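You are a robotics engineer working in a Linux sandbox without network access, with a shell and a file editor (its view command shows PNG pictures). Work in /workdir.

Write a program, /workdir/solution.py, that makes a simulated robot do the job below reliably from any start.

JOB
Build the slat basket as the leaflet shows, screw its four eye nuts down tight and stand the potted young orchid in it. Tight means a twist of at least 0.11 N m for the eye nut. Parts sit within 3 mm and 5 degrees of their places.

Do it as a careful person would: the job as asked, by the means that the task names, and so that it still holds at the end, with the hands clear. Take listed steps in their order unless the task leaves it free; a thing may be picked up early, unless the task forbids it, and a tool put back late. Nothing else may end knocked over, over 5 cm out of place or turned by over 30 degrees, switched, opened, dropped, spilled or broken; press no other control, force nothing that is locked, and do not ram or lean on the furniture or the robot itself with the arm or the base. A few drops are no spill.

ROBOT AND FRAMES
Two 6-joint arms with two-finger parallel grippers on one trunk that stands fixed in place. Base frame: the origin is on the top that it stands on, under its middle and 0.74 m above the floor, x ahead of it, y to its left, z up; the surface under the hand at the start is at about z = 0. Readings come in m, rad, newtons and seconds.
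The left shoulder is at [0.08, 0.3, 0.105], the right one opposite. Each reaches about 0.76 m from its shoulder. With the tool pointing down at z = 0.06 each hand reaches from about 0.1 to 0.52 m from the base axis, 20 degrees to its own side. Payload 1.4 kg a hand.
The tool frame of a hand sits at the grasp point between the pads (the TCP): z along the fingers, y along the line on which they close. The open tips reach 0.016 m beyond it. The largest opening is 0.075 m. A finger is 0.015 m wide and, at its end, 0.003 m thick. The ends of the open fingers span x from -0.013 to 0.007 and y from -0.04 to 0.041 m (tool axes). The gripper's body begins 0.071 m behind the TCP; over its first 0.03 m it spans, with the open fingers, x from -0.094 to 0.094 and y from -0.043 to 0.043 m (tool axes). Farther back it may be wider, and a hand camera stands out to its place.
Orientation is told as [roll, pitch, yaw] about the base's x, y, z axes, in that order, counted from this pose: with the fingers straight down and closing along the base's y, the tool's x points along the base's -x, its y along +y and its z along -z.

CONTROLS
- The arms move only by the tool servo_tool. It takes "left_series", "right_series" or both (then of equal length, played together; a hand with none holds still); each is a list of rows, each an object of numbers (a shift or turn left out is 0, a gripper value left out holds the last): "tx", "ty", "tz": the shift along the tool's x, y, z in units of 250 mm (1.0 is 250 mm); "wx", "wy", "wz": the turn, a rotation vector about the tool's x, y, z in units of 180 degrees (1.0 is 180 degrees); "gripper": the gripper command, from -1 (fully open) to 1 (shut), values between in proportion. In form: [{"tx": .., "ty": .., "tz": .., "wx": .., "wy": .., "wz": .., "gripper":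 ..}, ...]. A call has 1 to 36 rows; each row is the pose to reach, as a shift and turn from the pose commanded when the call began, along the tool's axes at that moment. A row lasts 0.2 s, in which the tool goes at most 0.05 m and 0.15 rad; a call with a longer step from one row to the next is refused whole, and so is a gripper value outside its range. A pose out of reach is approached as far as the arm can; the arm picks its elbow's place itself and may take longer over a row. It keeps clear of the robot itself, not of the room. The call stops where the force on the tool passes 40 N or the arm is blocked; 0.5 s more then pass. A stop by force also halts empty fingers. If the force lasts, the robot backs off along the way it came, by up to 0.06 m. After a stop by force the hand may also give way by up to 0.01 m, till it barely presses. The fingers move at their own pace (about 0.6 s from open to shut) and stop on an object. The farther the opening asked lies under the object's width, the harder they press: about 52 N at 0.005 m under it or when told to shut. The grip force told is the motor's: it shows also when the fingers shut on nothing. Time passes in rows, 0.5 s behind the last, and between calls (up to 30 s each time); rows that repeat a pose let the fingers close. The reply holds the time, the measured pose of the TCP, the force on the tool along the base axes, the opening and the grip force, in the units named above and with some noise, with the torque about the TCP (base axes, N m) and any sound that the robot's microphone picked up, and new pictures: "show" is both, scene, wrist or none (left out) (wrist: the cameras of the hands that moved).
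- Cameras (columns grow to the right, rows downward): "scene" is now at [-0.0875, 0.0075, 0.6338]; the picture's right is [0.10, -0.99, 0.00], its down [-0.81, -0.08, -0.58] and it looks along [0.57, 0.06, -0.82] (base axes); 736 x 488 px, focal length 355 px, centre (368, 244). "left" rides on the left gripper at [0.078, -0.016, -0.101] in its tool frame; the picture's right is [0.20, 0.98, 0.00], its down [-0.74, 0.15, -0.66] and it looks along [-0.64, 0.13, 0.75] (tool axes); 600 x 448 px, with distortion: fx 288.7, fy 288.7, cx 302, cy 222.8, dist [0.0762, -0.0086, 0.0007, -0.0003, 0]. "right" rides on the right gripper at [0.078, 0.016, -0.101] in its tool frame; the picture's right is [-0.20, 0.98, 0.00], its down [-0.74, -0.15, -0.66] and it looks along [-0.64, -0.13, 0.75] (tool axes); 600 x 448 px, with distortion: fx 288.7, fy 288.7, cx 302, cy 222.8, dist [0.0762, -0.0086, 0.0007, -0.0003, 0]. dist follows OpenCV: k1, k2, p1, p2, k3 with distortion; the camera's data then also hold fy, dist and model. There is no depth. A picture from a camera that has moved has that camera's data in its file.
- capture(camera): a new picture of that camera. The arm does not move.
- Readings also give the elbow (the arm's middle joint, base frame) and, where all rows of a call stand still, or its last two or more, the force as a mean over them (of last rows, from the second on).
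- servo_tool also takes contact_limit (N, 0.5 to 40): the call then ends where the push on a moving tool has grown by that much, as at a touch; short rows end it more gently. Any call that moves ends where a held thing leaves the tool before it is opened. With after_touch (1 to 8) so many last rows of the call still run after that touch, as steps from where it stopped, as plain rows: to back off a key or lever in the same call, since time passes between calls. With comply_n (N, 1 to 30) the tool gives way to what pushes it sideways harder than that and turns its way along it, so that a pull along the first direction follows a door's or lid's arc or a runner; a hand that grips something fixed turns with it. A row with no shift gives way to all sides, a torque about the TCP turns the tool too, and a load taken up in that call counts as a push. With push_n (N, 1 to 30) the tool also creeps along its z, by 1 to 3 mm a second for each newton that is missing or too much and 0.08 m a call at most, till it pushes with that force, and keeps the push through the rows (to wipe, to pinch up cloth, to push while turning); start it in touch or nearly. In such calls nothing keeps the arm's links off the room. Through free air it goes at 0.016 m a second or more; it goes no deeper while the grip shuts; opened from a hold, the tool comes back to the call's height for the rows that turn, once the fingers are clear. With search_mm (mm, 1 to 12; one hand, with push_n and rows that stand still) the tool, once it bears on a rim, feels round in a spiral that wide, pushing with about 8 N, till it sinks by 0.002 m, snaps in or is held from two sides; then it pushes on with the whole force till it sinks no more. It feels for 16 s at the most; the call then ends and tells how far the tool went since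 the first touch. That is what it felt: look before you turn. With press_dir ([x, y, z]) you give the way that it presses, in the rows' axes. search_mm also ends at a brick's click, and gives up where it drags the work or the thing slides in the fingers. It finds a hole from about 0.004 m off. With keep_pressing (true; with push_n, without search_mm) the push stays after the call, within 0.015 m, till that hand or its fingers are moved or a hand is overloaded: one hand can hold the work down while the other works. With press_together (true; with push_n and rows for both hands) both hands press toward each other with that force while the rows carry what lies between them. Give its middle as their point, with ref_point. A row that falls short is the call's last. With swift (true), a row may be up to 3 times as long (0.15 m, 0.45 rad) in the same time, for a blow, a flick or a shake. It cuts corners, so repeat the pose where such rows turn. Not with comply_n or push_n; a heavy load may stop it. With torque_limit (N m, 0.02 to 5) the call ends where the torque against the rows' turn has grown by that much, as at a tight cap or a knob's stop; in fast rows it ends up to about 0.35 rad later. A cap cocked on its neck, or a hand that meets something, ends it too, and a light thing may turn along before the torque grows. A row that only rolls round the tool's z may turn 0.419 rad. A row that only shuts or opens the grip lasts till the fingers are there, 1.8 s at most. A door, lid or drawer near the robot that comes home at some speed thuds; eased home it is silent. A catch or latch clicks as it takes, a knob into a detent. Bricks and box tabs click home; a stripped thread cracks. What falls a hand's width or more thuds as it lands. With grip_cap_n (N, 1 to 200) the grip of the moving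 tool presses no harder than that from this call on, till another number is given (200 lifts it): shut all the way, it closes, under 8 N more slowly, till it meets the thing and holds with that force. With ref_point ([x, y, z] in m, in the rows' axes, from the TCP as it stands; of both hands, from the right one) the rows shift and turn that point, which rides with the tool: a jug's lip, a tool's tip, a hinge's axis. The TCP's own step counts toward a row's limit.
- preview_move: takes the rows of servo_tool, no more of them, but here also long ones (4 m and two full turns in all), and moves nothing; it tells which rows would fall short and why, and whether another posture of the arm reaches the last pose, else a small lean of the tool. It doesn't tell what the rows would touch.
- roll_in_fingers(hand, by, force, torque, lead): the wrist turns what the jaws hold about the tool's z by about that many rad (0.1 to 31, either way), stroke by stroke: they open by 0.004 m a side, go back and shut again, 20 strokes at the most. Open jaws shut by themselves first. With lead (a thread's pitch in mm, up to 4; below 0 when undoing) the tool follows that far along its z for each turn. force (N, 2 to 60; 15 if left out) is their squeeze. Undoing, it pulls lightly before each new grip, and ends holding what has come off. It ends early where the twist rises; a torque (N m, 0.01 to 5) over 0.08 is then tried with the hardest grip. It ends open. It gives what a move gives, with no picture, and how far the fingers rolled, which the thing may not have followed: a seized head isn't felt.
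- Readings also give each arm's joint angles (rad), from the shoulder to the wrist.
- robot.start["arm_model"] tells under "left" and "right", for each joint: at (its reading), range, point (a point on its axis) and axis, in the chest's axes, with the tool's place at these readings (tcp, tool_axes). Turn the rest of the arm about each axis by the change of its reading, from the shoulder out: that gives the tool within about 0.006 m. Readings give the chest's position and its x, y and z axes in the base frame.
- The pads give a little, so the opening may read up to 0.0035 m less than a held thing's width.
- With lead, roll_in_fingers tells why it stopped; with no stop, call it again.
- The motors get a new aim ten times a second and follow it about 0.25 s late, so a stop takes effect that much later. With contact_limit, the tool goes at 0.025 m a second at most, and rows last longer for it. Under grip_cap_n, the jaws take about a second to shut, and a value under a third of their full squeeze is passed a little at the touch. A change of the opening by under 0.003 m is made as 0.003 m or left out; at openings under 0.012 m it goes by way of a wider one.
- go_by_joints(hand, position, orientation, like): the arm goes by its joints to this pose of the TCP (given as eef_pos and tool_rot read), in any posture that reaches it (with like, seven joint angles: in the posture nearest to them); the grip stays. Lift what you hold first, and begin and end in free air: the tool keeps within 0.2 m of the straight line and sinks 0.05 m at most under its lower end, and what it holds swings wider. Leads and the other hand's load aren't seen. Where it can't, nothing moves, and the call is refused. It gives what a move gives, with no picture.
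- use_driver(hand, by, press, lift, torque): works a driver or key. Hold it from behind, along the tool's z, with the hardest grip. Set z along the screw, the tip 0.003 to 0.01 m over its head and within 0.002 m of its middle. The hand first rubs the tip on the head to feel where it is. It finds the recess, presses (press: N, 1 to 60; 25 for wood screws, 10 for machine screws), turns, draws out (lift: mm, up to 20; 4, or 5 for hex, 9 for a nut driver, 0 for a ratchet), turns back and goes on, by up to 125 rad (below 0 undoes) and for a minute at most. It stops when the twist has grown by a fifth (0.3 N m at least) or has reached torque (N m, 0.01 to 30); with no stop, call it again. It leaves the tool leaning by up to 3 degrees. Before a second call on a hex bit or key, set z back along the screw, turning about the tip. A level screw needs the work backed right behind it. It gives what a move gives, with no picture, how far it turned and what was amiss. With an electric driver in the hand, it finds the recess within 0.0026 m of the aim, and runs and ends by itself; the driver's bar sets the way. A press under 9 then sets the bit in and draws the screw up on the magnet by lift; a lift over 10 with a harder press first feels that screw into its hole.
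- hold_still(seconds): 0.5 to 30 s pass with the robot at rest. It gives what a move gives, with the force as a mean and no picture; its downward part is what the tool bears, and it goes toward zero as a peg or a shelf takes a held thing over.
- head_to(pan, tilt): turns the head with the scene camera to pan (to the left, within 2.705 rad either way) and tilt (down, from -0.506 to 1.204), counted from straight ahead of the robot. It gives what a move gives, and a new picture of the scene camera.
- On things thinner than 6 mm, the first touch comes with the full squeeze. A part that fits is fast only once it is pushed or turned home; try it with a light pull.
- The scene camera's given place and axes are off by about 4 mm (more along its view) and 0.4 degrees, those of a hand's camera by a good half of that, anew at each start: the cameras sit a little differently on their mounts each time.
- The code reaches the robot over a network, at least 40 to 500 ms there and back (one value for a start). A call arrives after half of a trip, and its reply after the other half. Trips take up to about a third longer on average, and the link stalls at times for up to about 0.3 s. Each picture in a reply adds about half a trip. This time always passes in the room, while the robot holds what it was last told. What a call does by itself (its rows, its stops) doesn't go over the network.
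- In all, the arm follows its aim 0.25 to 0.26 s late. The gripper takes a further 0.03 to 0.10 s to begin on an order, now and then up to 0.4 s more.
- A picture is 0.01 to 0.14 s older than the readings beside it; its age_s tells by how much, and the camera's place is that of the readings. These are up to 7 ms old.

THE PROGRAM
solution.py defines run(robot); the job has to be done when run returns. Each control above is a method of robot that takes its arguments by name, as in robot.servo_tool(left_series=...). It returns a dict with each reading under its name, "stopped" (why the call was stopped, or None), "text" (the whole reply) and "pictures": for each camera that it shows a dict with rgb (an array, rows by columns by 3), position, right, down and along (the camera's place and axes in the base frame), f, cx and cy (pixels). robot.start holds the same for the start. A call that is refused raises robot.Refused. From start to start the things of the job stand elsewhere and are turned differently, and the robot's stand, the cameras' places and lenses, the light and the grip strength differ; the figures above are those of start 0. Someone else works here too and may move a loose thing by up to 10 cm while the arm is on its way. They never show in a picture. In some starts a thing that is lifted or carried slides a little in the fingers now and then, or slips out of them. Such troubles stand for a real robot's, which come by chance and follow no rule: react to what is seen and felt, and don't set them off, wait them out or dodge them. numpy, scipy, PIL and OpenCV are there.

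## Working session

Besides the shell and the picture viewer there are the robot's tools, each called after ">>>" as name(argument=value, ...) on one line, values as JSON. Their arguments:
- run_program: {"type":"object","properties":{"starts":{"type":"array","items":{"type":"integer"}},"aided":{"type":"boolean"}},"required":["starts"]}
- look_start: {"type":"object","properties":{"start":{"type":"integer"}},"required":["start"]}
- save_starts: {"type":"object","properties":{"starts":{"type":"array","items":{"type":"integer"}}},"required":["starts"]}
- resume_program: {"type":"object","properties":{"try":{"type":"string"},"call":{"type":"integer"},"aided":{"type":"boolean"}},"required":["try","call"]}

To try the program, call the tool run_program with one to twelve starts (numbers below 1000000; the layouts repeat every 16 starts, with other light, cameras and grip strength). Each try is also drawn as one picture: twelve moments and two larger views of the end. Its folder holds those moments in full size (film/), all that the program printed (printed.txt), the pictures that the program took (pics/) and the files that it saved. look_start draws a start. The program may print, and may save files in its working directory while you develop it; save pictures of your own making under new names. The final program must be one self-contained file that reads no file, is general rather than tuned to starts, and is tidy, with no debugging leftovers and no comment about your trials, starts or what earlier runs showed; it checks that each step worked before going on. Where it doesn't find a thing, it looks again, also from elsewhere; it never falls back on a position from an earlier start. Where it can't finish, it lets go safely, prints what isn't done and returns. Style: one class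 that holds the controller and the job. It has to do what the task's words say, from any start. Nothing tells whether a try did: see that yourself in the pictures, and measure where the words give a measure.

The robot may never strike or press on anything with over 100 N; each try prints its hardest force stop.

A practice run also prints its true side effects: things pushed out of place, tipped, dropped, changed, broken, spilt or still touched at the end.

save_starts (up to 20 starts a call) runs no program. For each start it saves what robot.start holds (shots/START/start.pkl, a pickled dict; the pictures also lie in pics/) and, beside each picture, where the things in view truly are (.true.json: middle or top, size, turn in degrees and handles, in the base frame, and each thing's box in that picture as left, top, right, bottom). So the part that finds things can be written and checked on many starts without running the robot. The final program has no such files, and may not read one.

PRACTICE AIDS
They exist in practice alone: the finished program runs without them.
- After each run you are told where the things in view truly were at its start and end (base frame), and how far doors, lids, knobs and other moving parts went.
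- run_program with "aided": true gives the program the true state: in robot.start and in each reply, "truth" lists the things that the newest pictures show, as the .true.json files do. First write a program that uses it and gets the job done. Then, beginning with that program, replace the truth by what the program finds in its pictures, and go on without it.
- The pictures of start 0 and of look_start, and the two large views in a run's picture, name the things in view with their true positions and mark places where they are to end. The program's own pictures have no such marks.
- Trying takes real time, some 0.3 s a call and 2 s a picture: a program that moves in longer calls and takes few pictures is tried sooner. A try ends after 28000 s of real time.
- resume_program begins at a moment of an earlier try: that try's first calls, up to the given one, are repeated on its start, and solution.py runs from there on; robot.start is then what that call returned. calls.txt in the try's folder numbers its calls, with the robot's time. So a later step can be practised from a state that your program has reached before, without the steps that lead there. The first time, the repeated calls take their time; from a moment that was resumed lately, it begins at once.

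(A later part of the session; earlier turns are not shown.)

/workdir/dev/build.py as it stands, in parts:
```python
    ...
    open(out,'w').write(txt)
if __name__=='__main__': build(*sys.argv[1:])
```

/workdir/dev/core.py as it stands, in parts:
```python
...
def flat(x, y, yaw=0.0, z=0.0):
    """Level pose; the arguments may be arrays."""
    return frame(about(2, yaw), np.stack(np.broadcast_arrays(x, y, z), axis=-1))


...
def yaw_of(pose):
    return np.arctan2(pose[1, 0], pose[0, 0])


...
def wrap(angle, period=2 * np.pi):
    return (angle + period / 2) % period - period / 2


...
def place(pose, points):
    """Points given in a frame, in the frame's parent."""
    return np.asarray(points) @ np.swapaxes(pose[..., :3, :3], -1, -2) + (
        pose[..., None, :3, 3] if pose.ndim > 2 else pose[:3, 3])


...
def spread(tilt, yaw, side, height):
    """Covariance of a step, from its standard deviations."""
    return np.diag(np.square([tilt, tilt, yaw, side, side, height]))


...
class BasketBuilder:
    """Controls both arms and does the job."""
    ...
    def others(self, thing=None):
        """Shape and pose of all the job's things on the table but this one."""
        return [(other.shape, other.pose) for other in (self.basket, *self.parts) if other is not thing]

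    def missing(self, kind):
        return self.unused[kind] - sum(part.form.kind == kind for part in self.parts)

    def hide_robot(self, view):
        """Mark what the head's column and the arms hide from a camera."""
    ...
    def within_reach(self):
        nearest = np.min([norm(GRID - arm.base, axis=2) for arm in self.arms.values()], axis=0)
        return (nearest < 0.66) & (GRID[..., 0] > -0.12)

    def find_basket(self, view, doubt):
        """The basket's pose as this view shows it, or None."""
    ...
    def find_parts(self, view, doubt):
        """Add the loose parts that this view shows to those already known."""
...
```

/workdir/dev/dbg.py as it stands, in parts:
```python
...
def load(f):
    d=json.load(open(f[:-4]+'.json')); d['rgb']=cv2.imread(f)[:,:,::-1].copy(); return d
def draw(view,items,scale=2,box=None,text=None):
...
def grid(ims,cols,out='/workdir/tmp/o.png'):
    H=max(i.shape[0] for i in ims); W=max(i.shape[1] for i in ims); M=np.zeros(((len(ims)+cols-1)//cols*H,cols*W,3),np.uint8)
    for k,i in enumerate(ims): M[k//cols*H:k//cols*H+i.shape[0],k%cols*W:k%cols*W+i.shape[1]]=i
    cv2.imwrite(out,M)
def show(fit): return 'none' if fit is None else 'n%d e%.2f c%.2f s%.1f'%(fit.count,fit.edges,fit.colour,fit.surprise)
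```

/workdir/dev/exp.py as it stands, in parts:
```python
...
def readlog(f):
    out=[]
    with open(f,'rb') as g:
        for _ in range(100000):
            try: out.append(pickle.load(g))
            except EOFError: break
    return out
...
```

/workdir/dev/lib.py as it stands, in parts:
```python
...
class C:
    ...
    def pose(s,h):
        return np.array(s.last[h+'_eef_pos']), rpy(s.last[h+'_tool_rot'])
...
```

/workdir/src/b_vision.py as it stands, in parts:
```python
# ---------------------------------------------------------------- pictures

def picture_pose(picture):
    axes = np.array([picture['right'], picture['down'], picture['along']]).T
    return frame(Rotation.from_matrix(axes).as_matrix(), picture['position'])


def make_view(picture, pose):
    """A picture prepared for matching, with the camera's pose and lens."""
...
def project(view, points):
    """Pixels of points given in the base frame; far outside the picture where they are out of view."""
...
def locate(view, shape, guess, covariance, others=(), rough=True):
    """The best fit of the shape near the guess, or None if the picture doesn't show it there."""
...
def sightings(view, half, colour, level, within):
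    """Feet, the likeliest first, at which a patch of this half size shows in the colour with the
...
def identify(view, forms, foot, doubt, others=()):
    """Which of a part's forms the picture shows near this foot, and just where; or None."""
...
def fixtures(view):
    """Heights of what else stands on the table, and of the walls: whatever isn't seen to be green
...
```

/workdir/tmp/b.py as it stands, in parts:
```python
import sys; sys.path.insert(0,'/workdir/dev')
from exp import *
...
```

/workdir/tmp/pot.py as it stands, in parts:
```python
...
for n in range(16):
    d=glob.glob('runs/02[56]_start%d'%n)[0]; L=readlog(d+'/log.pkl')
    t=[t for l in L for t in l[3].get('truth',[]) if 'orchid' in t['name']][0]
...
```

>>> run_program(starts=[16,17,18,19,20,21,22,23,24,25,26,27], aided=true)

```text
start 16: the program ran to its end; ended at 9 s after 3 calls; force stops 0; side effects: none; picture: runs/027_start16/film.png
truly, at the start (base frame, m): slat basket floor middle [0.397, 0.096, 0.049], turned -84.0 degrees; dark slat middle [0.439, 0.286, 0.008], turned 101.0 degrees; dark slat middle [0.214, 0.275, 0.008], turned 33.0 degrees; pale slat middle [0.312, -0.229, 0.008], turned -72.0 degrees; pale slat middle [0.373, -0.075, 0.008], turned -89.0 degrees; dark slat middle [0.199, 0.096, 0.008], turned 154.0 degrees; pale slat middle [0.548, -0.231, 0.008], turned 99.0 degrees; pale slat middle [0.43, -0.075, 0.008], turned -101.0 degrees; potted young orchid middle [0.318, -0.052, 0.06], turned -171.0 degrees; eye nut middle [0.475, 0.428, 0.006], turned -69.0 degrees; eye nut middle [0.227, -0.006, 0.006], turned -111.0 degrees; eye nut middle [0.203, -0.136, 0.006], turned -34.0 degrees; eye nut middle [0.334, 0.26, 0.006], turned 179.0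 degrees; blue mister middle [0.401, 0.512, 0.042], turned -90.0 degrees; blue mister middle [0.453, 0.512, 0.042], turned -90.0 degrees; red dripper middle [0.349, 0.512, 0.027], turned -90.0 degrees
truly, at the end (base frame, m): slat basket floor middle [0.397, 0.096, 0.049], turned -84.0 degrees; dark slat middle [0.439, 0.286, 0.008], turned 101.0 degrees; dark slat middle [0.214, 0.275, 0.008], turned 33.0 degrees; pale slat middle [0.312, -0.229, 0.008], turned -72.0 degrees; pale slat middle [0.373, -0.075, 0.008], turned -89.0 degrees; dark slat middle [0.178, 0.415, 0.008], turned 34.0 degrees; dark slat middle [0.199, 0.096, 0.008], turned 154.0 degrees; pale slat middle [0.548, -0.231, 0.008], turned 99.0 degrees; pale slat middle [0.43, -0.075, 0.008], turned -101.0 degrees; potted young orchid middle [0.318, -0.052, 0.06], turned -171.0 degrees; eye nut middle [0.475, 0.428, 0.006], turned -69.0 degrees; eye nut middle [0.227, -0.006, 0.006], turned -111.0 degrees; eye nut middle [0.203, -0.136, 0.006], turned -34.0 degrees; eye nut middle [0.334, 0.26, 0.006], turned 179.0 degrees

start 17: the program ran to its end; ended at 8 s after 3 calls; force stops 0; side effects: none; picture: runs/027_start17/film.png
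truly, at the start (base frame, m): slat basket floor middle [0.189, -0.007, 0.049], turned 163.0 degrees; dark slat middle [0.235, 0.338, 0.008], turned 172.0 degrees; dark slat middle [0.368, 0.209, 0.008], turned -86.0 degrees; pale slat middle [0.565, -0.272, 0.008], turned -47.0 degrees; pale slat middle [0.382, -0.149, 0.008], turned -91.0 degrees; dark slat middle [0.449, 0.225, 0.008], turned -86.0 degrees; dark slat middle [0.575, 0.324, 0.008], turned 17.0 degrees; pale slat middle [0.255, -0.198, 0.008], turned -112.0 degrees; pale slat middle [0.464, -0.088, 0.008], turned -39.0 degrees; potted young orchid middle [0.331, -0.034, 0.06], turned -89.0 degrees; eye nut middle [0.361, 0.355, 0.006], turned -105.0 degrees; eye nut middle [0.498, 0.015, 0.006], turned 96.0 degrees; eye nut middle [0.383, 0.046, 0.006], turned -148.0 degrees; eye nut middle [0.329, -0.149, 0.006], turned 66.0 degrees; blue mister middle [0.401, 0.462, 0.042], turned -90.0 degrees; blue mister middle [0.453, 0.462, 0.042], turned -90.0 degrees
truly, at the end (base frame, m): slat basket floor middle [0.189, -0.007, 0.049], turned 163.0 degrees; dark slat middle [0.235, 0.338, 0.008], turned 172.0 degrees; dark slat middle [0.368, 0.209, 0.008], turned -86.0 degrees; pale slat middle [0.565, -0.272, 0.008], turned -47.0 degrees; pale slat middle [0.382, -0.149, 0.008], turned -91.0 degrees; dark slat middle [0.449, 0.225, 0.008], turned -86.0 degrees; dark slat middle [0.575, 0.324, 0.008], turned 17.0 degrees; pale slat middle [0.255, -0.198, 0.008], turned -112.0 degrees; pale slat middle [0.464, -0.088, 0.008], turned -39.0 degrees; potted young orchid middle [0.331, -0.034, 0.06], turned -89.0 degrees; eye nut middle [0.361, 0.355, 0.006], turned -105.0 degrees; eye nut middle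 [0.498, 0.015, 0.006], turned 96.0 degrees; eye nut middle [0.383, 0.046, 0.006], turned -148.0 degrees; eye nut middle [0.329, -0.149, 0.006], turned 66.0 degrees

start 18: the program ran to its end; ended at 9 s after 3 calls; force stops 0; side effects: none; picture: runs/027_start18/film.png
truly, at the start (base frame, m): slat basket floor middle [0.374, -0.171, 0.049], turned 87.0 degrees; dark slat middle [0.17, 0.088, 0.008], turned 175.0 degrees; dark slat middle [0.239, -0.022, 0.008], turned -139.0 degrees; pale slat middle [0.521, -0.565, 0.008], turned 150.0 degrees; pale slat middle [0.172, -0.21, 0.008], turned 94.0 degrees; dark slat middle [0.365, 0.136, 0.008], turned 148.0 degrees; dark slat middle [0.505, 0.045, 0.008], turned 81.0 degrees; pale slat middle [0.473, -0.46, 0.008], turned -178.0 degrees; pale slat middle [0.385, -0.38, 0.008], turned -11.0 degrees; potted young orchid middle [0.33, -0.56, 0.06], turned -160.0 degrees; eye nut middle [0.423, -0.009, 0.006], turned 55.0 degrees; eye nut middle [0.327, 0.041, 0.006], turned 9.0 degrees; eye nut middle [0.343, -0.305, 0.006], turned -101.0 degrees; eye nut middle [0.547, -0.405, 0.006], turned -115.0 degrees; blue mister middle [0.401, 0.262, 0.042], turned -90.0 degrees; blue mister middle [0.453, 0.318, 0.042], turned -90.0 degrees
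truly, at the end (base frame, m): slat basket floor middle [0.374, -0.171, 0.049], turned 87.0 degrees; dark slat middle [0.17, 0.088, 0.008], turned 175.0 degrees; dark slat middle [0.239, -0.022, 0.008], turned -139.0 degrees; pale slat middle [0.521, -0.565, 0.008], turned 150.0 degrees; pale slat middle [0.172, -0.21, 0.008], turned 94.0 degrees; dark slat middle [0.365, 0.136, 0.008], turned 148.0 degrees; dark slat middle [0.505, 0.045, 0.008], turned 81.0 degrees; pale slat middle [0.473, -0.46, 0.008], turned -178.0 degrees; pale slat middle [0.385, -0.38, 0.008], turned -11.0 degrees; potted young orchid middle [0.33, -0.56, 0.06], turned -160.0 degrees; eye nut middle [0.423, -0.009, 0.006], turned 55.0 degrees; eye nut middle [0.327, 0.041, 0.006], turned 9.0 degrees; eye nut middle [0.343, -0.305, 0.006], turned -101.0 degrees; eye nut middle [0.547, -0.405, 0.006], turned -115.0 degrees

start 19: the program ran to its end; ended at 7 s after 3 calls; force stops 0; side effects: none; picture: runs/027_start19/film.png
truly, at the start (base frame, m): slat basket floor middle [0.431, 0.081, 0.049], turned -138.0 degrees; dark slat middle [0.334, 0.272, 0.008], turned 38.0 degrees; dark slat middle [0.465, 0.303, 0.008], turned 81.0 degrees; pale slat middle [0.365, -0.315, 0.008], turned -73.0 degrees; pale slat middle [0.38, -0.14, 0.008], turned -88.0 degrees; dark slat middle [0.215, 0.034, 0.008], turned -27.0 degrees; dark slat middle [0.192, 0.228, 0.008], turned -68.0 degrees; pale slat middle [0.443, -0.178, 0.008], turned -90.0 degrees; pale slat middle [0.493, -0.147, 0.008], turned -103.0 degrees; potted young orchid middle [0.222, -0.324, 0.06], turned -70.0 degrees; eye nut middle [0.185, 0.12, 0.006], turned -133.0 degrees; eye nut middle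 [0.314, -0.065, 0.006], turned -114.0 degrees; eye nut middle [0.264, -0.156, 0.006], turned -93.0 degrees; eye nut middle [0.151, -0.195, 0.006], turned 165.0 degrees; blue mister middle [0.401, 0.462, 0.042], turned -90.0 degrees; blue mister middle [0.453, 0.462, 0.042], turned -90.0 degrees
truly, at the end (base frame, m): slat basket floor middle [0.431, 0.081, 0.049], turned -138.0 degrees; dark slat middle [0.334, 0.272, 0.008], turned 38.0 degrees; dark slat middle [0.465, 0.303, 0.008], turned 81.0 degrees; pale slat middle [0.365, -0.315, 0.008], turned -73.0 degrees; pale slat middle [0.38, -0.14, 0.008], turned -88.0 degrees; dark slat middle [0.215, 0.034, 0.008], turned -27.0 degrees; dark slat middle [0.192, 0.228, 0.008], turned -68.0 degrees; pale slat middle [0.443, -0.178, 0.008], turned -90.0 degrees; pale slat middle [0.493, -0.147, 0.008], turned -103.0 degrees; potted young orchid middle [0.222, -0.324, 0.06], turned -70.0 degrees; eye nut middle [0.185, 0.12, 0.006], turned -133.0 degrees; eye nut middle [0.314, -0.065, 0.006], turned -114.0 degrees; eye nut middle [0.264, -0.156, 0.006], turned -93.0 degrees; eye nut middle [0.151, -0.195, 0.006], turned 165.0 degrees

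start 20: the program ran to its end; ended at 8 s after 3 calls; force stops 0; side effects: none; picture: runs/027_start20/film.png
truly, at the start (base frame, m): slat basket floor middle [0.385, 0.14, 0.049], turned -80.0 degrees; dark slat middle [0.334, 0.369, 0.008], turned -86.0 degrees; dark slat middle [0.375, 0.247, 0.008], turned 175.0 degrees; pale slat middle [0.209, 0.03, 0.008], turned 128.0 degrees; pale slat middle [0.111, -0.115, 0.008], turned 139.0 degrees; dark slat middle [0.456, 0.383, 0.008], turned -86.0 degrees; dark slat middle [0.503, 0.334, 0.008], turned 100.0 degrees; pale slat middle [0.443, -0.227, 0.008], turned 113.0 degrees; pale slat middle [0.449, 0.006, 0.008], turned -24.0 degrees; potted young orchid middle [0.328, -0.227, 0.06], turned -163.0 degrees; eye nut middle [0.225, 0.135, 0.006], turned -138.0 degrees; eye nut middle [0.147, 0.135, 0.006], turned -66.0 degrees; eye nut middle [0.192, 0.217, 0.006], turned -152.0 degrees; blue mister middle [0.401, 0.562, 0.042], turned -90.0 degrees; slat basket leaflet middle [0.644, 0.15, 0.133], turned -90.0 degrees; blue mister middle [0.453, 0.562, 0.042], turned -90.0 degrees
truly, at the end (base frame, m): slat basket floor middle [0.385, 0.14, 0.049], turned -80.0 degrees; dark slat middle [0.334, 0.369, 0.008], turned -86.0 degrees; dark slat middle [0.375, 0.247, 0.008], turned 175.0 degrees; pale slat middle [0.209, 0.03, 0.008], turned 128.0 degrees; pale slat middle [0.111, -0.115, 0.008], turned 139.0 degrees; dark slat middle [0.456, 0.383, 0.008], turned -86.0 degrees; dark slat middle [0.503, 0.334, 0.008], turned 100.0 degrees; pale slat middle [0.443, -0.227, 0.008], turned 113.0 degrees; pale slat middle [0.449, 0.006, 0.008], turned -24.0 degrees; potted young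 orchid middle [0.328, -0.227, 0.06], turned -163.0 degrees; eye nut middle [0.225, 0.135, 0.006], turned -138.0 degrees; eye nut middle [0.244, 0.463, 0.006], turned -159.0 degrees; eye nut middle [0.147, 0.135, 0.006], turned -66.0 degrees; eye nut middle [0.192, 0.217, 0.006], turned -152.0 degrees

start 21: the program ran to its end; ended at 9 s after 3 calls; force stops 0; side effects: none; picture: runs/027_start21/film.png
truly, at the start (base frame, m): slat basket floor middle [0.166, 0.022, 0.049], turned -6.0 degrees; dark slat middle [0.197, 0.422, 0.008], turned 140.0 degrees; dark slat middle [0.424, 0.38, 0.008], turned -104.0 degrees; pale slat middle [0.188, -0.112, 0.008], turned -176.0 degrees; pale slat middle [0.492, 0.106, 0.008], turned 102.0 degrees; dark slat middle [0.341, 0.084, 0.008], turned 94.0 degrees; dark slat middle [0.481, 0.282, 0.008], turned -85.0 degrees; pale slat middle [0.258, 0.208, 0.008], turned 157.0 degrees; pale slat middle [0.595, -0.044, 0.008], turned -180.0 degrees; potted young orchid middle [0.551, -0.201, 0.06], turned 7.0 degrees; eye nut middle [0.283, 0.106, 0.006], turned 163.0 degrees; eye nut middle [0.318, 0.332, 0.006], turned 142.0 degrees; eye nut middle [0.267, -0.203, 0.006], turned -75.0 degrees; eye nut middle [0.43, -0.176, 0.006], turned 76.0 degrees; slat basket leaflet middle [0.641, 0.218, 0.133], turned -91.0 degrees; blue mister middle [0.401, 0.562, 0.042], turned -90.0 degrees
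truly, at the end (base frame, m): slat basket floor middle [0.166, 0.022, 0.049], turned -6.0 degrees; dark slat middle [0.197, 0.422, 0.008], turned 140.0 degrees; dark slat middle [0.424, 0.38, 0.008], turned -104.0 degrees; pale slat middle [0.188, -0.112, 0.008], turned -176.0 degrees; pale slat middle [0.492, 0.106, 0.008], turned 102.0 degrees; dark slat middle [0.341, 0.084, 0.008], turned 94.0 degrees; dark slat middle [0.481, 0.282, 0.008], turned -85.0 degrees; pale slat middle [0.258, 0.208, 0.008], turned 157.0 degrees; pale slat middle [0.595, -0.044, 0.008], turned -180.0 degrees; potted young orchid middle [0.551, -0.201, 0.06], turned 7.0 degrees; eye nut middle [0.283, 0.106, 0.006], turned 163.0 degrees; eye nut middle [0.318, 0.332, 0.006], turned 142.0 degrees; eye nut middle [0.267, -0.203, 0.006], turned -75.0 degrees; eye nut middle [0.43, -0.176, 0.006], turned 76.0 degrees

start 22: the program ran to its end; ended at 8 s after 3 calls; force stops 0; side effects: none; picture: runs/027_start22/film.png
truly, at the start (base frame, m): slat basket floor middle [0.365, -0.15, 0.049], turned -90.0 degrees; dark slat middle [0.253, -0.192, 0.008], turned -101.0 degrees; dark slat middle [0.193, -0.086, 0.008], turned 81.0 degrees; pale slat middle [0.365, -0.338, 0.008], turned -98.0 degrees; pale slat middle [0.469, -0.237, 0.008], turned -85.0 degrees; dark slat middle [0.458, 0.069, 0.008], turned -70.0 degrees; dark slat middle [0.248, 0.106, 0.008], turned -105.0 degrees; pale slat middle [0.365, -0.494, 0.008], turned -13.0 degrees; pale slat middle [0.144, -0.358, 0.008], turned -94.0 degrees; potted young orchid middle [0.288, -0.358, 0.06], turned -7.0 degrees; eye nut middle [0.367, 0.034, 0.006], turned -87.0 degrees; eye nut middle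 [0.125, 0.046, 0.006], turned 19.0 degrees; eye nut middle [0.214, -0.305, 0.006], turned -88.0 degrees; eye nut middle [0.291, -0.045, 0.006], turned 145.0 degrees; blue mister middle [0.401, 0.262, 0.042], turned -90.0 degrees; blue mister middle [0.453, 0.318, 0.042], turned -90.0 degrees
truly, at the end (base frame, m): slat basket floor middle [0.365, -0.15, 0.049], turned -90.0 degrees; dark slat middle [0.253, -0.192, 0.008], turned -101.0 degrees; dark slat middle [0.193, -0.086, 0.008], turned 81.0 degrees; pale slat middle [0.365, -0.338, 0.008], turned -98.0 degrees; pale slat middle [0.469, -0.237, 0.008], turned -85.0 degrees; dark slat middle [0.458, 0.069, 0.008], turned -70.0 degrees; dark slat middle [0.248, 0.106, 0.008], turned -105.0 degrees; pale slat middle [0.365, -0.494, 0.008], turned -13.0 degrees; pale slat middle [0.144, -0.358, 0.008], turned -94.0 degrees; potted young orchid middle [0.288, -0.358, 0.06], turned -7.0 degrees; eye nut middle [0.367, 0.034, 0.006], turned -87.0 degrees; eye nut middle [0.125, 0.046, 0.006], turned 19.0 degrees; eye nut middle [0.214, -0.305, 0.006], turned -88.0 degrees; eye nut middle [0.291, -0.045, 0.006], turned 145.0 degrees

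start 23: the program ran to its end; ended at 7 s after 3 calls; force stops 0; side effects: none; picture: runs/027_start23/film.png
truly, at the start (base frame, m): slat basket floor middle [0.384, 0.014, 0.049], turned 91.0 degrees; dark slat middle [0.16, 0.147, 0.008], turned 131.0 degrees; dark slat middle [0.371, 0.22, 0.008], turned 108.0 degrees; pale slat middle [0.289, -0.379, 0.008], turned 153.0 degrees; pale slat middle [0.296, -0.264, 0.008], turned 31.0 degrees; dark slat middle [0.441, 0.182, 0.008], turned -95.0 degrees; dark slat middle [0.586, 0.301, 0.008], turned 10.0 degrees; pale slat middle [0.408, -0.174, 0.008], turned -91.0 degrees; pale slat middle [0.511, -0.256, 0.008], turned 161.0 degrees; potted young orchid middle [0.16, -0.088, 0.06], turned 144.0 degrees; eye nut middle [0.525, 0.366, 0.006], turned -167.0 degrees; eye nut middle [0.273, -0.071, 0.006], turned 52.0 degrees; eye nut middle [0.355, -0.138, 0.006], turned 133.0 degrees; eye nut middle [0.486, -0.137, 0.006], turned 71.0 degrees; blue mister middle [0.401, 0.462, 0.042], turned -90.0 degrees; blue mister middle [0.453, 0.462, 0.042], turned -90.0 degrees
truly, at the end (base frame, m): slat basket floor middle [0.384, 0.014, 0.049], turned 91.0 degrees; dark slat middle [0.16, 0.147, 0.008], turned 131.0 degrees; dark slat middle [0.371, 0.22, 0.008], turned 108.0 degrees; pale slat middle [0.289, -0.379, 0.008], turned 153.0 degrees; pale slat middle [0.296, -0.264, 0.008], turned 31.0 degrees; dark slat middle [0.441, 0.182, 0.008], turned -95.0 degrees; dark slat middle [0.586, 0.301, 0.008], turned 10.0 degrees; pale slat middle [0.408, -0.174, 0.008], turned -91.0 degrees; pale slat middle [0.511, -0.256, 0.008], turned 161.0 degrees; potted young orchid middle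 [0.16, -0.088, 0.06], turned 144.0 degrees; eye nut middle [0.525, 0.366, 0.006], turned -167.0 degrees; eye nut middle [0.273, -0.071, 0.006], turned 52.0 degrees; eye nut middle [0.355, -0.138, 0.006], turned 133.0 degrees; eye nut middle [0.486, -0.137, 0.006], turned 71.0 degrees

start 24: the program ran to its end; ended at 8 s after 3 calls; force stops 0; side effects: none; picture: runs/027_start24/film.png
truly, at the start (base frame, m): slat basket floor middle [0.361, 0.132, 0.049], turned -91.0 degrees; dark slat middle [0.166, 0.069, 0.008], turned -163.0 degrees; dark slat middle [0.337, 0.383, 0.008], turned -105.0 degrees; pale slat middle [0.466, -0.025, 0.008], turned -111.0 degrees; pale slat middle [0.216, -0.309, 0.008], turned -84.0 degrees; dark slat middle [0.168, 0.301, 0.008], turned -59.0 degrees; dark slat middle [0.437, 0.4, 0.008], turned 38.0 degrees; pale slat middle [0.588, -0.246, 0.008], turned 160.0 degrees; pale slat middle [0.145, -0.203, 0.008], turned 86.0 degrees; potted young orchid middle [0.38, -0.124, 0.06], turned -48.0 degrees; eye nut middle [0.187, 0.158, 0.006], turned 153.0 degrees; eye nut middle [0.485, 0.275, 0.006], turned 96.0 degrees; eye nut middle [0.387, -0.012, 0.006], turned 128.0 degrees; eye nut middle [0.152, -0.089, 0.006], turned 27.0 degrees; blue mister middle [0.401, 0.512, 0.042], turned -90.0 degrees; blue mister middle [0.453, 0.512, 0.042], turned -90.0 degrees
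truly, at the end (base frame, m): slat basket floor middle [0.361, 0.132, 0.049], turned -91.0 degrees; dark slat middle [0.166, 0.069, 0.008], turned -163.0 degrees; dark slat middle [0.337, 0.383, 0.008], turned -105.0 degrees; pale slat middle [0.466, -0.025, 0.008], turned -111.0 degrees; pale slat middle [0.216, -0.309, 0.008], turned -84.0 degrees; dark slat middle [0.168, 0.301, 0.008], turned -59.0 degrees; dark slat middle [0.437, 0.4, 0.008], turned 38.0 degrees; pale slat middle [0.588, -0.246, 0.008], turned 160.0 degrees; pale slat middle [0.145, -0.203, 0.008], turned 86.0 degrees; potted young orchid middle [0.38, -0.124, 0.06], turned -48.0 degrees; eye nut middle [0.187, 0.158, 0.006], turned 153.0 degrees; eye nut middle [0.485, 0.275, 0.006], turned 96.0 degrees; eye nut middle [0.387, -0.012, 0.006], turned 128.0 degrees; eye nut middle [0.152, -0.089, 0.006], turned 27.0 degrees

start 25: the program ran to its end; ended at 8 s after 3 calls; force stops 0; side effects: none; picture: runs/027_start25/film.png
truly, at the start (base frame, m): slat basket floor middle [0.318, 0.162, 0.049], turned -86.0 degrees; dark slat middle [0.222, 0.396, 0.008], turned -9.0 degrees; dark slat middle [0.222, 0.302, 0.008], turned 159.0 degrees; pale slat middle [0.315, -0.005, 0.008], turned -56.0 degrees; pale slat middle [0.163, 0.153, 0.008], turned 17.0 degrees; dark slat middle [0.463, 0.366, 0.008], turned 82.0 degrees; dark slat middle [0.236, 0.49, 0.008], turned 13.0 degrees; pale slat middle [0.372, 0.312, 0.008], turned -123.0 degrees; pale slat middle [0.14, -0.033, 0.008], turned 156.0 degrees; potted young orchid middle [0.366, -0.266, 0.06], turned -27.0 degrees; eye nut middle [0.455, 0.134, 0.006], turned 154.0 degrees; eye nut middle [0.177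, 0.229, 0.006], turned -105.0 degrees; eye nut middle [0.431, -0.125, 0.006], turned -80.0 degrees; eye nut middle [0.172, 0.04, 0.006], turned -5.0 degrees; slat basket leaflet middle [0.597, 0.113, 0.133], turned -91.0 degrees; blue mister middle [0.403, 0.562, 0.042], turned -90.0 degrees
truly, at the end (base frame, m): slat basket floor middle [0.318, 0.162, 0.049], turned -86.0 degrees; dark slat middle [0.222, 0.396, 0.008], turned -9.0 degrees; dark slat middle [0.222, 0.302, 0.008], turned 159.0 degrees; pale slat middle [0.315, -0.005, 0.008], turned -56.0 degrees; pale slat middle [0.163, 0.153, 0.008], turned 17.0 degrees; dark slat middle [0.463, 0.366, 0.008], turned 82.0 degrees; dark slat middle [0.236, 0.49, 0.008], turned 13.0 degrees; pale slat middle [0.372, 0.312, 0.008], turned -123.0 degrees; pale slat middle [0.14, -0.033, 0.008], turned 156.0 degrees; potted young orchid middle [0.366, -0.266, 0.06], turned -27.0 degrees; eye nut middle [0.455, 0.134, 0.006], turned 154.0 degrees; eye nut middle [0.177, 0.229, 0.006], turned -105.0 degrees; eye nut middle [0.431, -0.125, 0.006], turned -80.0 degrees; eye nut middle [0.172, 0.04, 0.006], turned -5.0 degrees

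start 26: the program ran to its end; ended at 8 s after 3 calls; force stops 0; side effects: none; picture: runs/027_start26/film.png
truly, at the start (base frame, m): slat basket floor middle [0.275, -0.061, 0.049], turned 8.0 degrees; dark slat middle [0.384, 0.208, 0.008], turned -98.0 degrees; dark slat middle [0.189, 0.128, 0.008], turned 92.0 degrees; pale slat middle [0.326, -0.306, 0.008], turned -176.0 degrees; pale slat middle [0.209, -0.318, 0.008], turned 94.0 degrees; dark slat middle [0.47, 0.087, 0.008], turned -103.0 degrees; dark slat middle [0.43, -0.059, 0.008], turned 145.0 degrees; pale slat middle [0.435, -0.352, 0.008], turned 87.0 degrees; pale slat middle [0.467, -0.204, 0.008], turned -120.0 degrees; potted young orchid middle [0.379, -0.505, 0.06], turned -162.0 degrees; eye nut middle [0.138, 0.03, 0.006], turned -162.0 degrees; eye nut middle [0.132, 0.177, 0.006], turned -75.0 degrees; eye nut middle [0.289, -0.198, 0.006], turned 94.0 degrees; eye nut middle [0.56, -0.298, 0.006], turned 109.0 degrees; blue mister middle [0.401, 0.362, 0.042], turned -90.0 degrees; blue mister middle [0.453, 0.362, 0.042], turned -90.0 degrees
truly, at the end (base frame, m): slat basket floor middle [0.275, -0.061, 0.049], turned 8.0 degrees; dark slat middle [0.384, 0.208, 0.008], turned -98.0 degrees; dark slat middle [0.189, 0.128, 0.008], turned 92.0 degrees; pale slat middle [0.326, -0.306, 0.008], turned -176.0 degrees; pale slat middle [0.209, -0.318, 0.008], turned 94.0 degrees; dark slat middle [0.47, 0.087, 0.008], turned -103.0 degrees; dark slat middle [0.43, -0.059, 0.008], turned 145.0 degrees; pale slat middle [0.435, -0.352, 0.008], turned 87.0 degrees; pale slat middle [0.467, -0.204, 0.008], turned -120.0 degrees; potted young orchid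 middle [0.379, -0.505, 0.06], turned -162.0 degrees; eye nut middle [0.138, 0.03, 0.006], turned -162.0 degrees; eye nut middle [0.132, 0.177, 0.006], turned -75.0 degrees; eye nut middle [0.289, -0.198, 0.006], turned 94.0 degrees; eye nut middle [0.56, -0.298, 0.006], turned 109.0 degrees; blue mister middle [0.401, 0.362, 0.042], turned -90.0 degrees

start 27: the program ran to its end; ended at 8 s after 3 calls; force stops 0; side effects: none; picture: runs/027_start27/film.png
truly, at the start (base frame, m): slat basket floor middle [0.351, 0.044, 0.049], turned -92.0 degrees; dark slat middle [0.39, 0.325, 0.008], turned -61.0 degrees; dark slat middle [0.15, 0.296, 0.008], turned 109.0 degrees; pale slat middle [0.153, 0.038, 0.008], turned -22.0 degrees; pale slat middle [0.22, -0.208, 0.008], turned 91.0 degrees; dark slat middle [0.264, 0.32, 0.008], turned 93.0 degrees; dark slat middle [0.289, 0.212, 0.008], turned 171.0 degrees; pale slat middle [0.36, -0.155, 0.008], turned -118.0 degrees; pale slat middle [0.469, -0.269, 0.008], turned 83.0 degrees; potted young orchid middle [0.463, -0.113, 0.06], turned -154.0 degrees; eye nut middle [0.341, 0.156, 0.006], turned 119.0 degrees; eye nut middle [0.169, 0.125, 0.006], turned -35.0 degrees; eye nut middle [0.267, -0.148, 0.006], turned -99.0 degrees; eye nut middle [0.475, 0.107, 0.006], turned -160.0 degrees; blue mister middle [0.401, 0.462, 0.042], turned -90.0 degrees; blue mister middle [0.453, 0.462, 0.042], turned -90.0 degrees
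truly, at the end (base frame, m): slat basket floor middle [0.351, 0.044, 0.049], turned -92.0 degrees; dark slat middle [0.39, 0.325, 0.008], turned -61.0 degrees; dark slat middle [0.15, 0.296, 0.008], turned 109.0 degrees; pale slat middle [0.153, 0.038, 0.008], turned -22.0 degrees; pale slat middle [0.22, -0.208, 0.008], turned 91.0 degrees; dark slat middle [0.264, 0.32, 0.008], turned 93.0 degrees; dark slat middle [0.289, 0.212, 0.008], turned 171.0 degrees; pale slat middle [0.36, -0.155, 0.008], turned -118.0 degrees; pale slat middle [0.469, -0.269, 0.008], turned 83.0 degrees; potted young orchid middle [0.463, -0.113, 0.06], turned -154.0 degrees; eye nut middle [0.341, 0.156, 0.006], turned 119.0 degrees; eye nut middle [0.169, 0.125, 0.006], turned -35.0 degrees; eye nut middle [0.267, -0.148, 0.006], turned -99.0 degrees; eye nut middle [0.475, 0.107, 0.006], turned -160.0 degrees
```

```bash
cd /workdir; cat > tmp/det.py <<'EOF'
import sys; sys.path.insert(0,'/workdir/dev')
from exp import *
import glob
class Fake:
    def __init__(s,d,n):
        s.start=pickle.load(open('/workdir/shots/%d/start.pkl'%n,'rb')); s.log=readlog(d+'/log.pkl')
def truth(n):
    out={}
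    for k in range(n%16,56,16):
        for c in('scene','left','right'):
            for t in json.load(open('/workdir/shots/%d/pics/000_%s.true.json'%(k,c)))['things']: out[(t['name'],round(t['centre'][0],2),round(t['centre'][1],2))]=t
    return list(out.values())
def setup(n):
    d=glob.glob('/workdir/runs/02[567]_start%d'%n)[0]; r=Fake(d,n); s=BasketBuilder(r); s.reply=r.log[2][3]
    p=s.reply['pictures']['scene']; v=make_view(p,picture_pose(p)); s.hide_robot(v)
    T=truth(n); T+=[t for t in s.reply['truth'] if not any(u['name']==t['name'] and norm(np.subtract(u['centre'],t['centre']))<0.005 for u in T)]
    return s,v,T
if __name__=='__main__':
  ims=[]
  for n in map(int,sys.argv[1:]):
    s,v,T=setup(n); t0=time.time(); doubt=spread(0.007,0.007,0.004,0.004); op=v.open.copy()
    s.basket.pose=s.find_basket(v,doubt); t1=time.time(); s.find_parts(v,doubt); t2=time.time()
    s.fixtures=fixtures(v)
    line=[]
    for th in [s.basket]+s.parts:
        key={'floor':'floor','nut':'eye nut'}.get(th.form.kind,th.form.kind); c=place(th.pose,[0,0,0.0183 if 'nut' in key else 0])
        t=min([t for t in T if key in t['name']],key=lambda t:norm(c[:2]-t['centre'][:2])); e=norm(c[:2]-t['centre'][:2])*1000
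        dy=np.degrees(wrap(yaw_of(th.pose)-np.radians(t['yaw']),th.form.period)) if th.form.period else 0
        odd=key!='floor' and FORMS[th.form.kind].index(th.form)!=(1 if 'nut' in key else 0) if key not in('floor',) and len(FORMS[th.form.kind])>1 and 0 else (key!='floor' and th.form is not FORMS[th.form.kind][1 if 'nut' in key else 0])
        line.append('%s%s %.0f/%.0f/%.2f'%('!' if e>15 or abs(dy)>12 or odd else '',key[0] if key!='eye nut' else 'n',e,dy,getattr(th,'merit',0)))
    print(n,'t %.1f %.1f'%(t1-t0,t2-t1),'missing',[s.missing(k) for k in COUNTS],' | '.join(line))
    v.open=op; ims.append(draw(v,s.others(),scale=1))
    ims.append(cv2.resize(cv2.applyColorMap((np.clip(s.fixtures/0.2,0,1)*255).astype(np.uint8)[::-1,::-1],cv2.COLORMAP_JET),(736,488)))
  grid(ims[:8],2)
EOF
python3 tmp/det.py 16 17 18 19 20 21 22 23 24 25 26 27
```

```text
16 t 7.7 18.6 missing [1, 0, 0, 3] f 6/1/0.00 | d 6/1/1.96 | d 5/-0/1.90 | d 6/0/1.89 | !d 208/68/1.32 | p 5/0/1.98 | p 5/-0/1.95 | p 4/0/1.92 | !p 568/89/1.52 | n 3/-8/1.54Traceback (most recent call last):
  File "/workdir/tmp/det.py", line 22, in <module>
    s.basket.pose=s.find_basket(v,doubt); t1=time.time(); s.find_parts(v,doubt); t2=time.time()
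                                                          ~~~~~~~~~~~~^^^^^^^^^
  File "/workdir/dev/core.py", line 911, in find_parts
    hide(shape, pose)
    ~~~~^^^^^^^^^^^^^
  File "/workdir/dev/core.py", line 908, in hide
    cover(view, place(pose, piece), 1)
                ~~~~~^^^^^^^^^^^^^
  File "/workdir/dev/core.py", line 113, in place
    return np.asarray(points) @ np.swapaxes(pose[..., :3, :3], -1, -2) + (
                                            ~~~~^^^^^^^^^^^^^
TypeError: 'NoneType' object is not subscriptable
```

View /workdir/tmp/o.png

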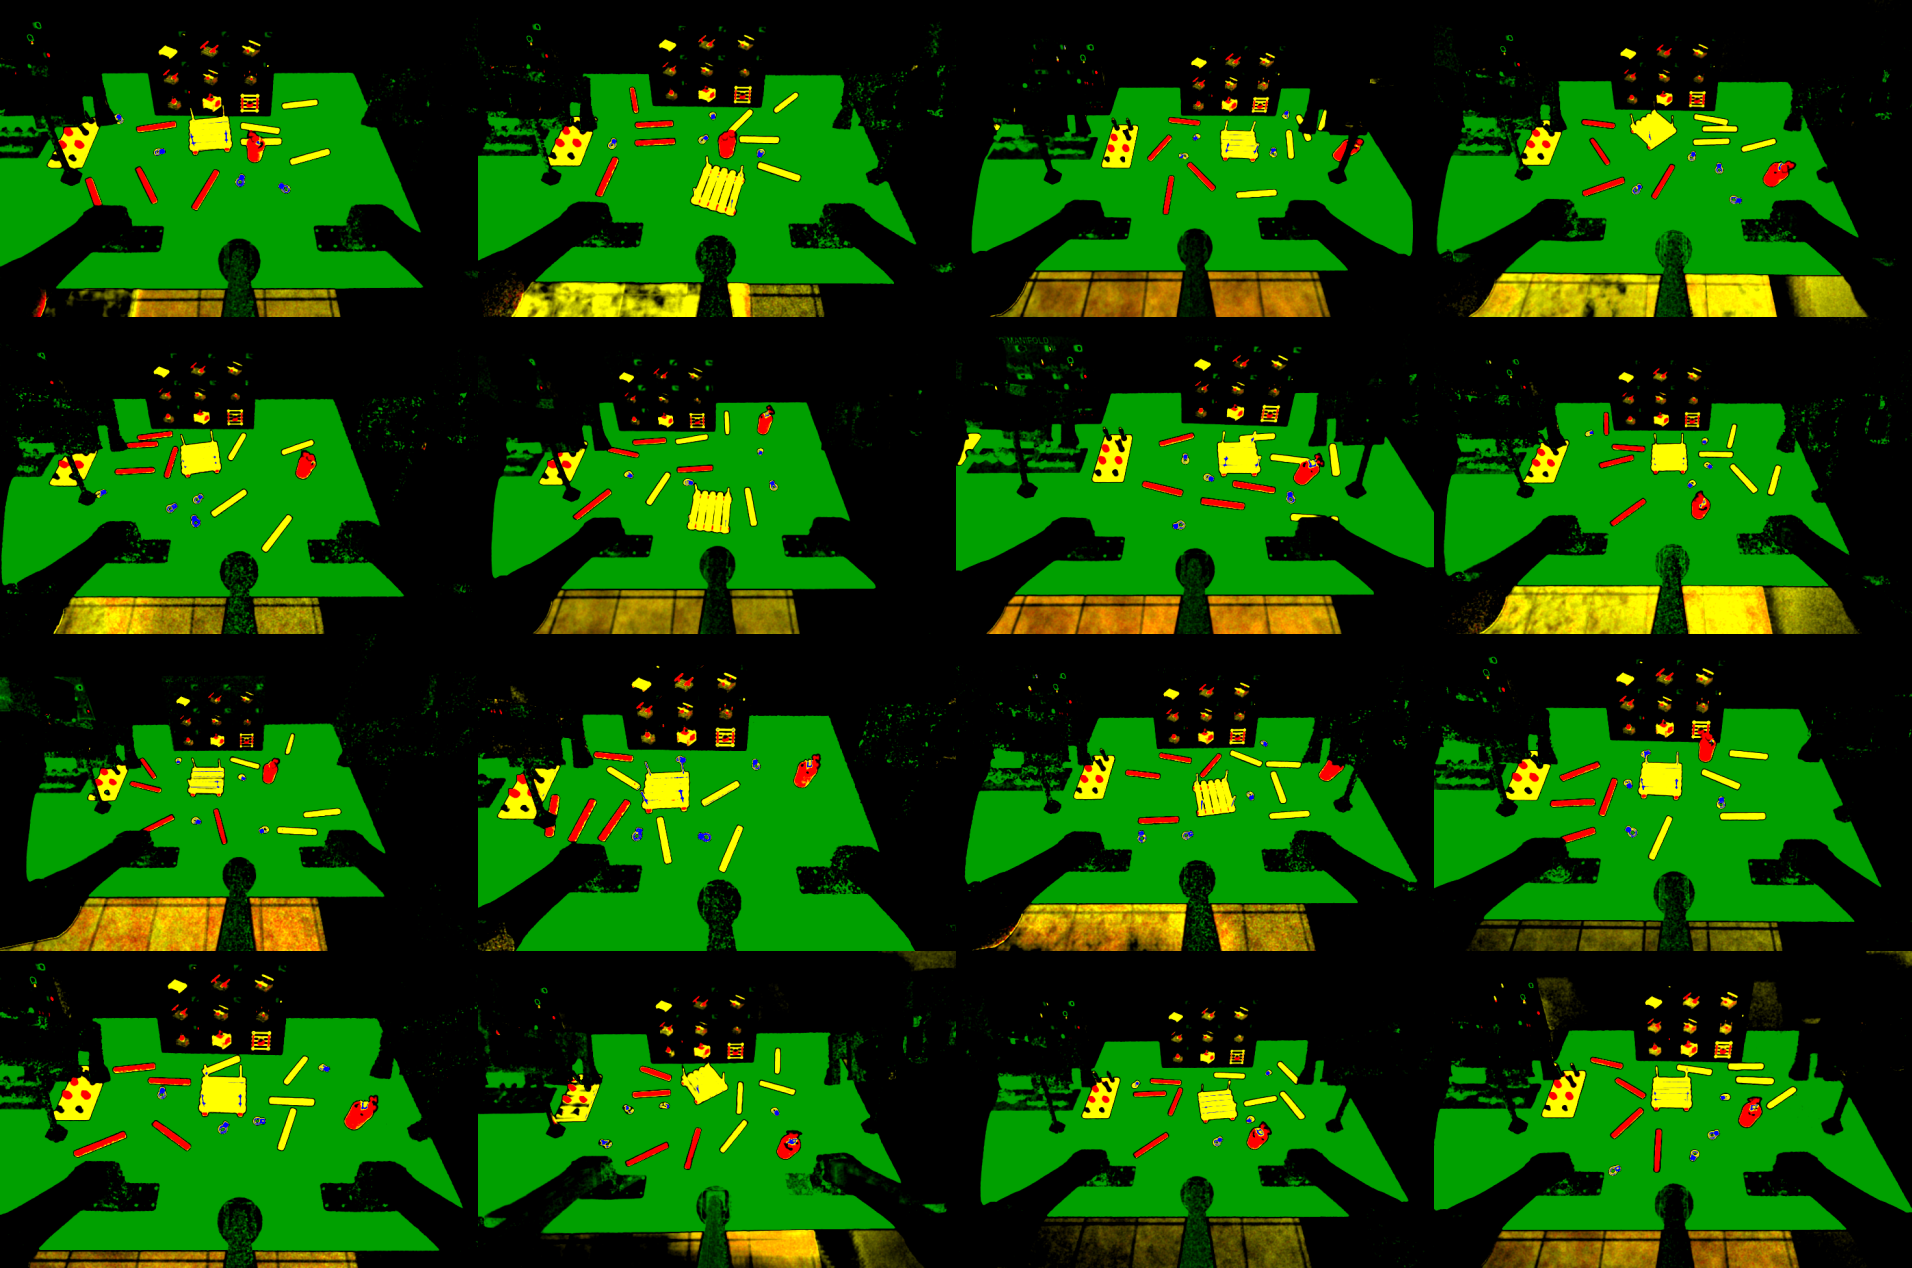

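```bash
cd /workdir; cat > tmp/a.py <<'EOF'
import sys; sys.path.insert(0,'/workdir/tmp')
from det import *
import cProfile,pstats
n=int(sys.argv[1])
s,v,T=setup(n); doubt=spread(0.007,0.007,0.004,0.004)
print([(t['centre'],t['yaw']) for t in T if 'floor' in t['name'] or 'orch' in t['name']])
t0=time.time()
F=sightings(v,FLOOR.patch,ANY,0.03,s.within_reach()); print(time.time()-t0)
for f in F[:3]:
    for q in range(2):
        t0=time.time(); g=f@flat(0,0,q*np.pi/2); fit=locate(v,FLOOR.shape,g,doubt+spread(0.002,0.08,0.008,0.0005)); print(g[:2,3],np.degrees(yaw_of(g)).round(),show(fit),fit and fit.pose[:3,3],time.time()-t0)
pr=cProfile.Profile(); pr.enable(); locate(v,FLOOR.shape,F[0],doubt+spread(0.002,0.08,0.008,0.0005)); pr.disable(); pstats.Stats(pr).sort_stats('tottime').print_stats(8)
for kind in('orchid','nut'):
    form=FORMS[kind][0]
    for f in sightings(v,form.patch,form.colour,form.level,s.within_reach())[:8]:
        t0=time.time(); p=identify(v,FORMS[kind],f,doubt); print(kind,f[:2,3],p and (p.merit,p.pose[:3,3]),time.time()-t0)
cv2.imwrite('tmp/o.png',draw(v,[],scale=2))
EOF
python3 tmp/a.py 17 | grep -v '^$' | cut -c1-170; uptime
```

```text
[([0.189, -0.007, 0.049], 163.0), ([0.331, -0.034, 0.06], -89.0)]
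3.5714845657348633
[0.34  0.496] 0.0 none None 0.40717387199401855
[0.34  0.496] 90.0 none None 0.5037074089050293
[0.34  0.492] 0.0 none None 0.4146101474761963
[0.34  0.492] 90.0 none None 0.5062320232391357
[0.404 0.496] 0.0 none None 0.39270734786987305
[0.404 0.496] 90.0 none None 0.4481956958770752
         30178 function calls in 0.404 seconds
   Ordered by: internal time
   List reduced from 158 to 8 due to restriction <8>
   ncalls  tottime  percall  cumtime  percall filename:lineno(function)
      122    0.120    0.001    0.142    0.001 /workdir/dev/core.py:454(project)
       12    0.035    0.003    0.219    0.018 /workdir/dev/core.py:507(colour_match)
      148    0.033    0.000    0.033    0.000 {remap}
     1991    0.033    0.000    0.033    0.000 {method 'reduce' of 'numpy.ufunc' objects}
       63    0.027    0.000    0.028    0.000 /workdir/dev/core.py:111(place)
       29    0.017    0.001    0.045    0.002 /workdir/dev/core.py:252(cast)
       21    0.013    0.001    0.035    0.002 /workdir/dev/core.py:545(find_edges)
        3    0.011    0.004    0.174    0.058 /workdir/dev/core.py:560(refine)
orchid [ 0.34  -0.028] (np.float64(1.8222110321798821), array([ 0.3435, -0.027 ,  0.0021])) 0.0933074951171875
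orchid [0.448 0.188] None 0.14067339897155762
orchid [0.44  0.272] None 0.10474348068237305
orchid [0.276 0.336] None 0.10100698471069336
orchid [ 0.396 -0.032] (np.float64(1.258218030991804), array([ 0.395 , -0.0322, -0.0004])) 0.10539460182189941
orchid [0.364 0.256] None 0.11262321472167969
orchid [0.368 0.168] None 0.10471224784851074
orchid [0.228 0.34 ] None 0.13791441917419434
nut [0.496 0.024] (np.float64(1.274975974361708), array([ 0.4998,  0.0205, -0.0018])) 0.3103470802307129
nut [ 0.328 -0.14 ] (np.float64(1.2675629877307082), array([ 0.3282, -0.138 , -0.0011])) 0.25231504440307617
nut [0.38  0.364] (np.float64(1.5804448465778203), array([0.393 , 0.3664, 0.009 ])) 0.29891037940979004
nut [0.396 0.048] (np.float64(1.4472498052462182), array([0.4069, 0.0395, 0.0089])) 0.3319709300994873
nut [0.296 0.108] None 0.08440136909484863
nut [0.3   0.104] None 0.09528136253356934
nut [ 0.3   -0.092] None 0.06997442245483398
nut [ 0.172 -0.34 ] None 0.08259916305541992
 09:57:27 up  9:54,  0 users,  load average: 0.76, 0.32, 0.22
```

```bash
cd /workdir; cat > tmp/a.py <<'EOF'
import sys; sys.path.insert(0,'/workdir/tmp')
from det import *
ims=[]
for n in (16,17,19,21,24,26):
    s,v,T=setup(n)
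    for t in [t for t in T if 'nut' in t['name']][:4]:
        u=project(v,np.array(t['centre'])).astype(int); sl=np.s_[u[1]-18:u[1]+18,u[0]-18:u[0]+18]
        for im in (v.rgb[:,:,::-1]*1.3,np.dstack([v.colours[BRASS],0*v.colours[GREEN],v.colours[ANY]])*255,np.dstack([v.colours[GREEN]]*3)*255):
            ims.append(cv2.resize(im[sl].clip(0,255).astype(np.uint8),None,fx=3.5,fy=3.5,interpolation=cv2.INTER_NEAREST))
grid(ims,12)
a=np.random.rand(300,450).astype(np.float32)
for dt in(np.float32,np.float64):
  for k in(21,49,61):
    K=np.random.rand(k,k).astype(dt); t0=time.time(); cv2.filter2D(a,-1,K); print(dt,k,time.time()-t0)
EOF
python3 tmp/a.py
```

```text
<class 'numpy.float32'> 21 0.029888629913330078
<class 'numpy.float32'> 49 0.0471189022064209
<class 'numpy.float32'> 61 0.028968095779418945
<class 'numpy.float64'> 21 0.02914881706237793
<class 'numpy.float64'> 49 0.046545982360839844
<class 'numpy.float64'> 61 0.02879643440246582
```

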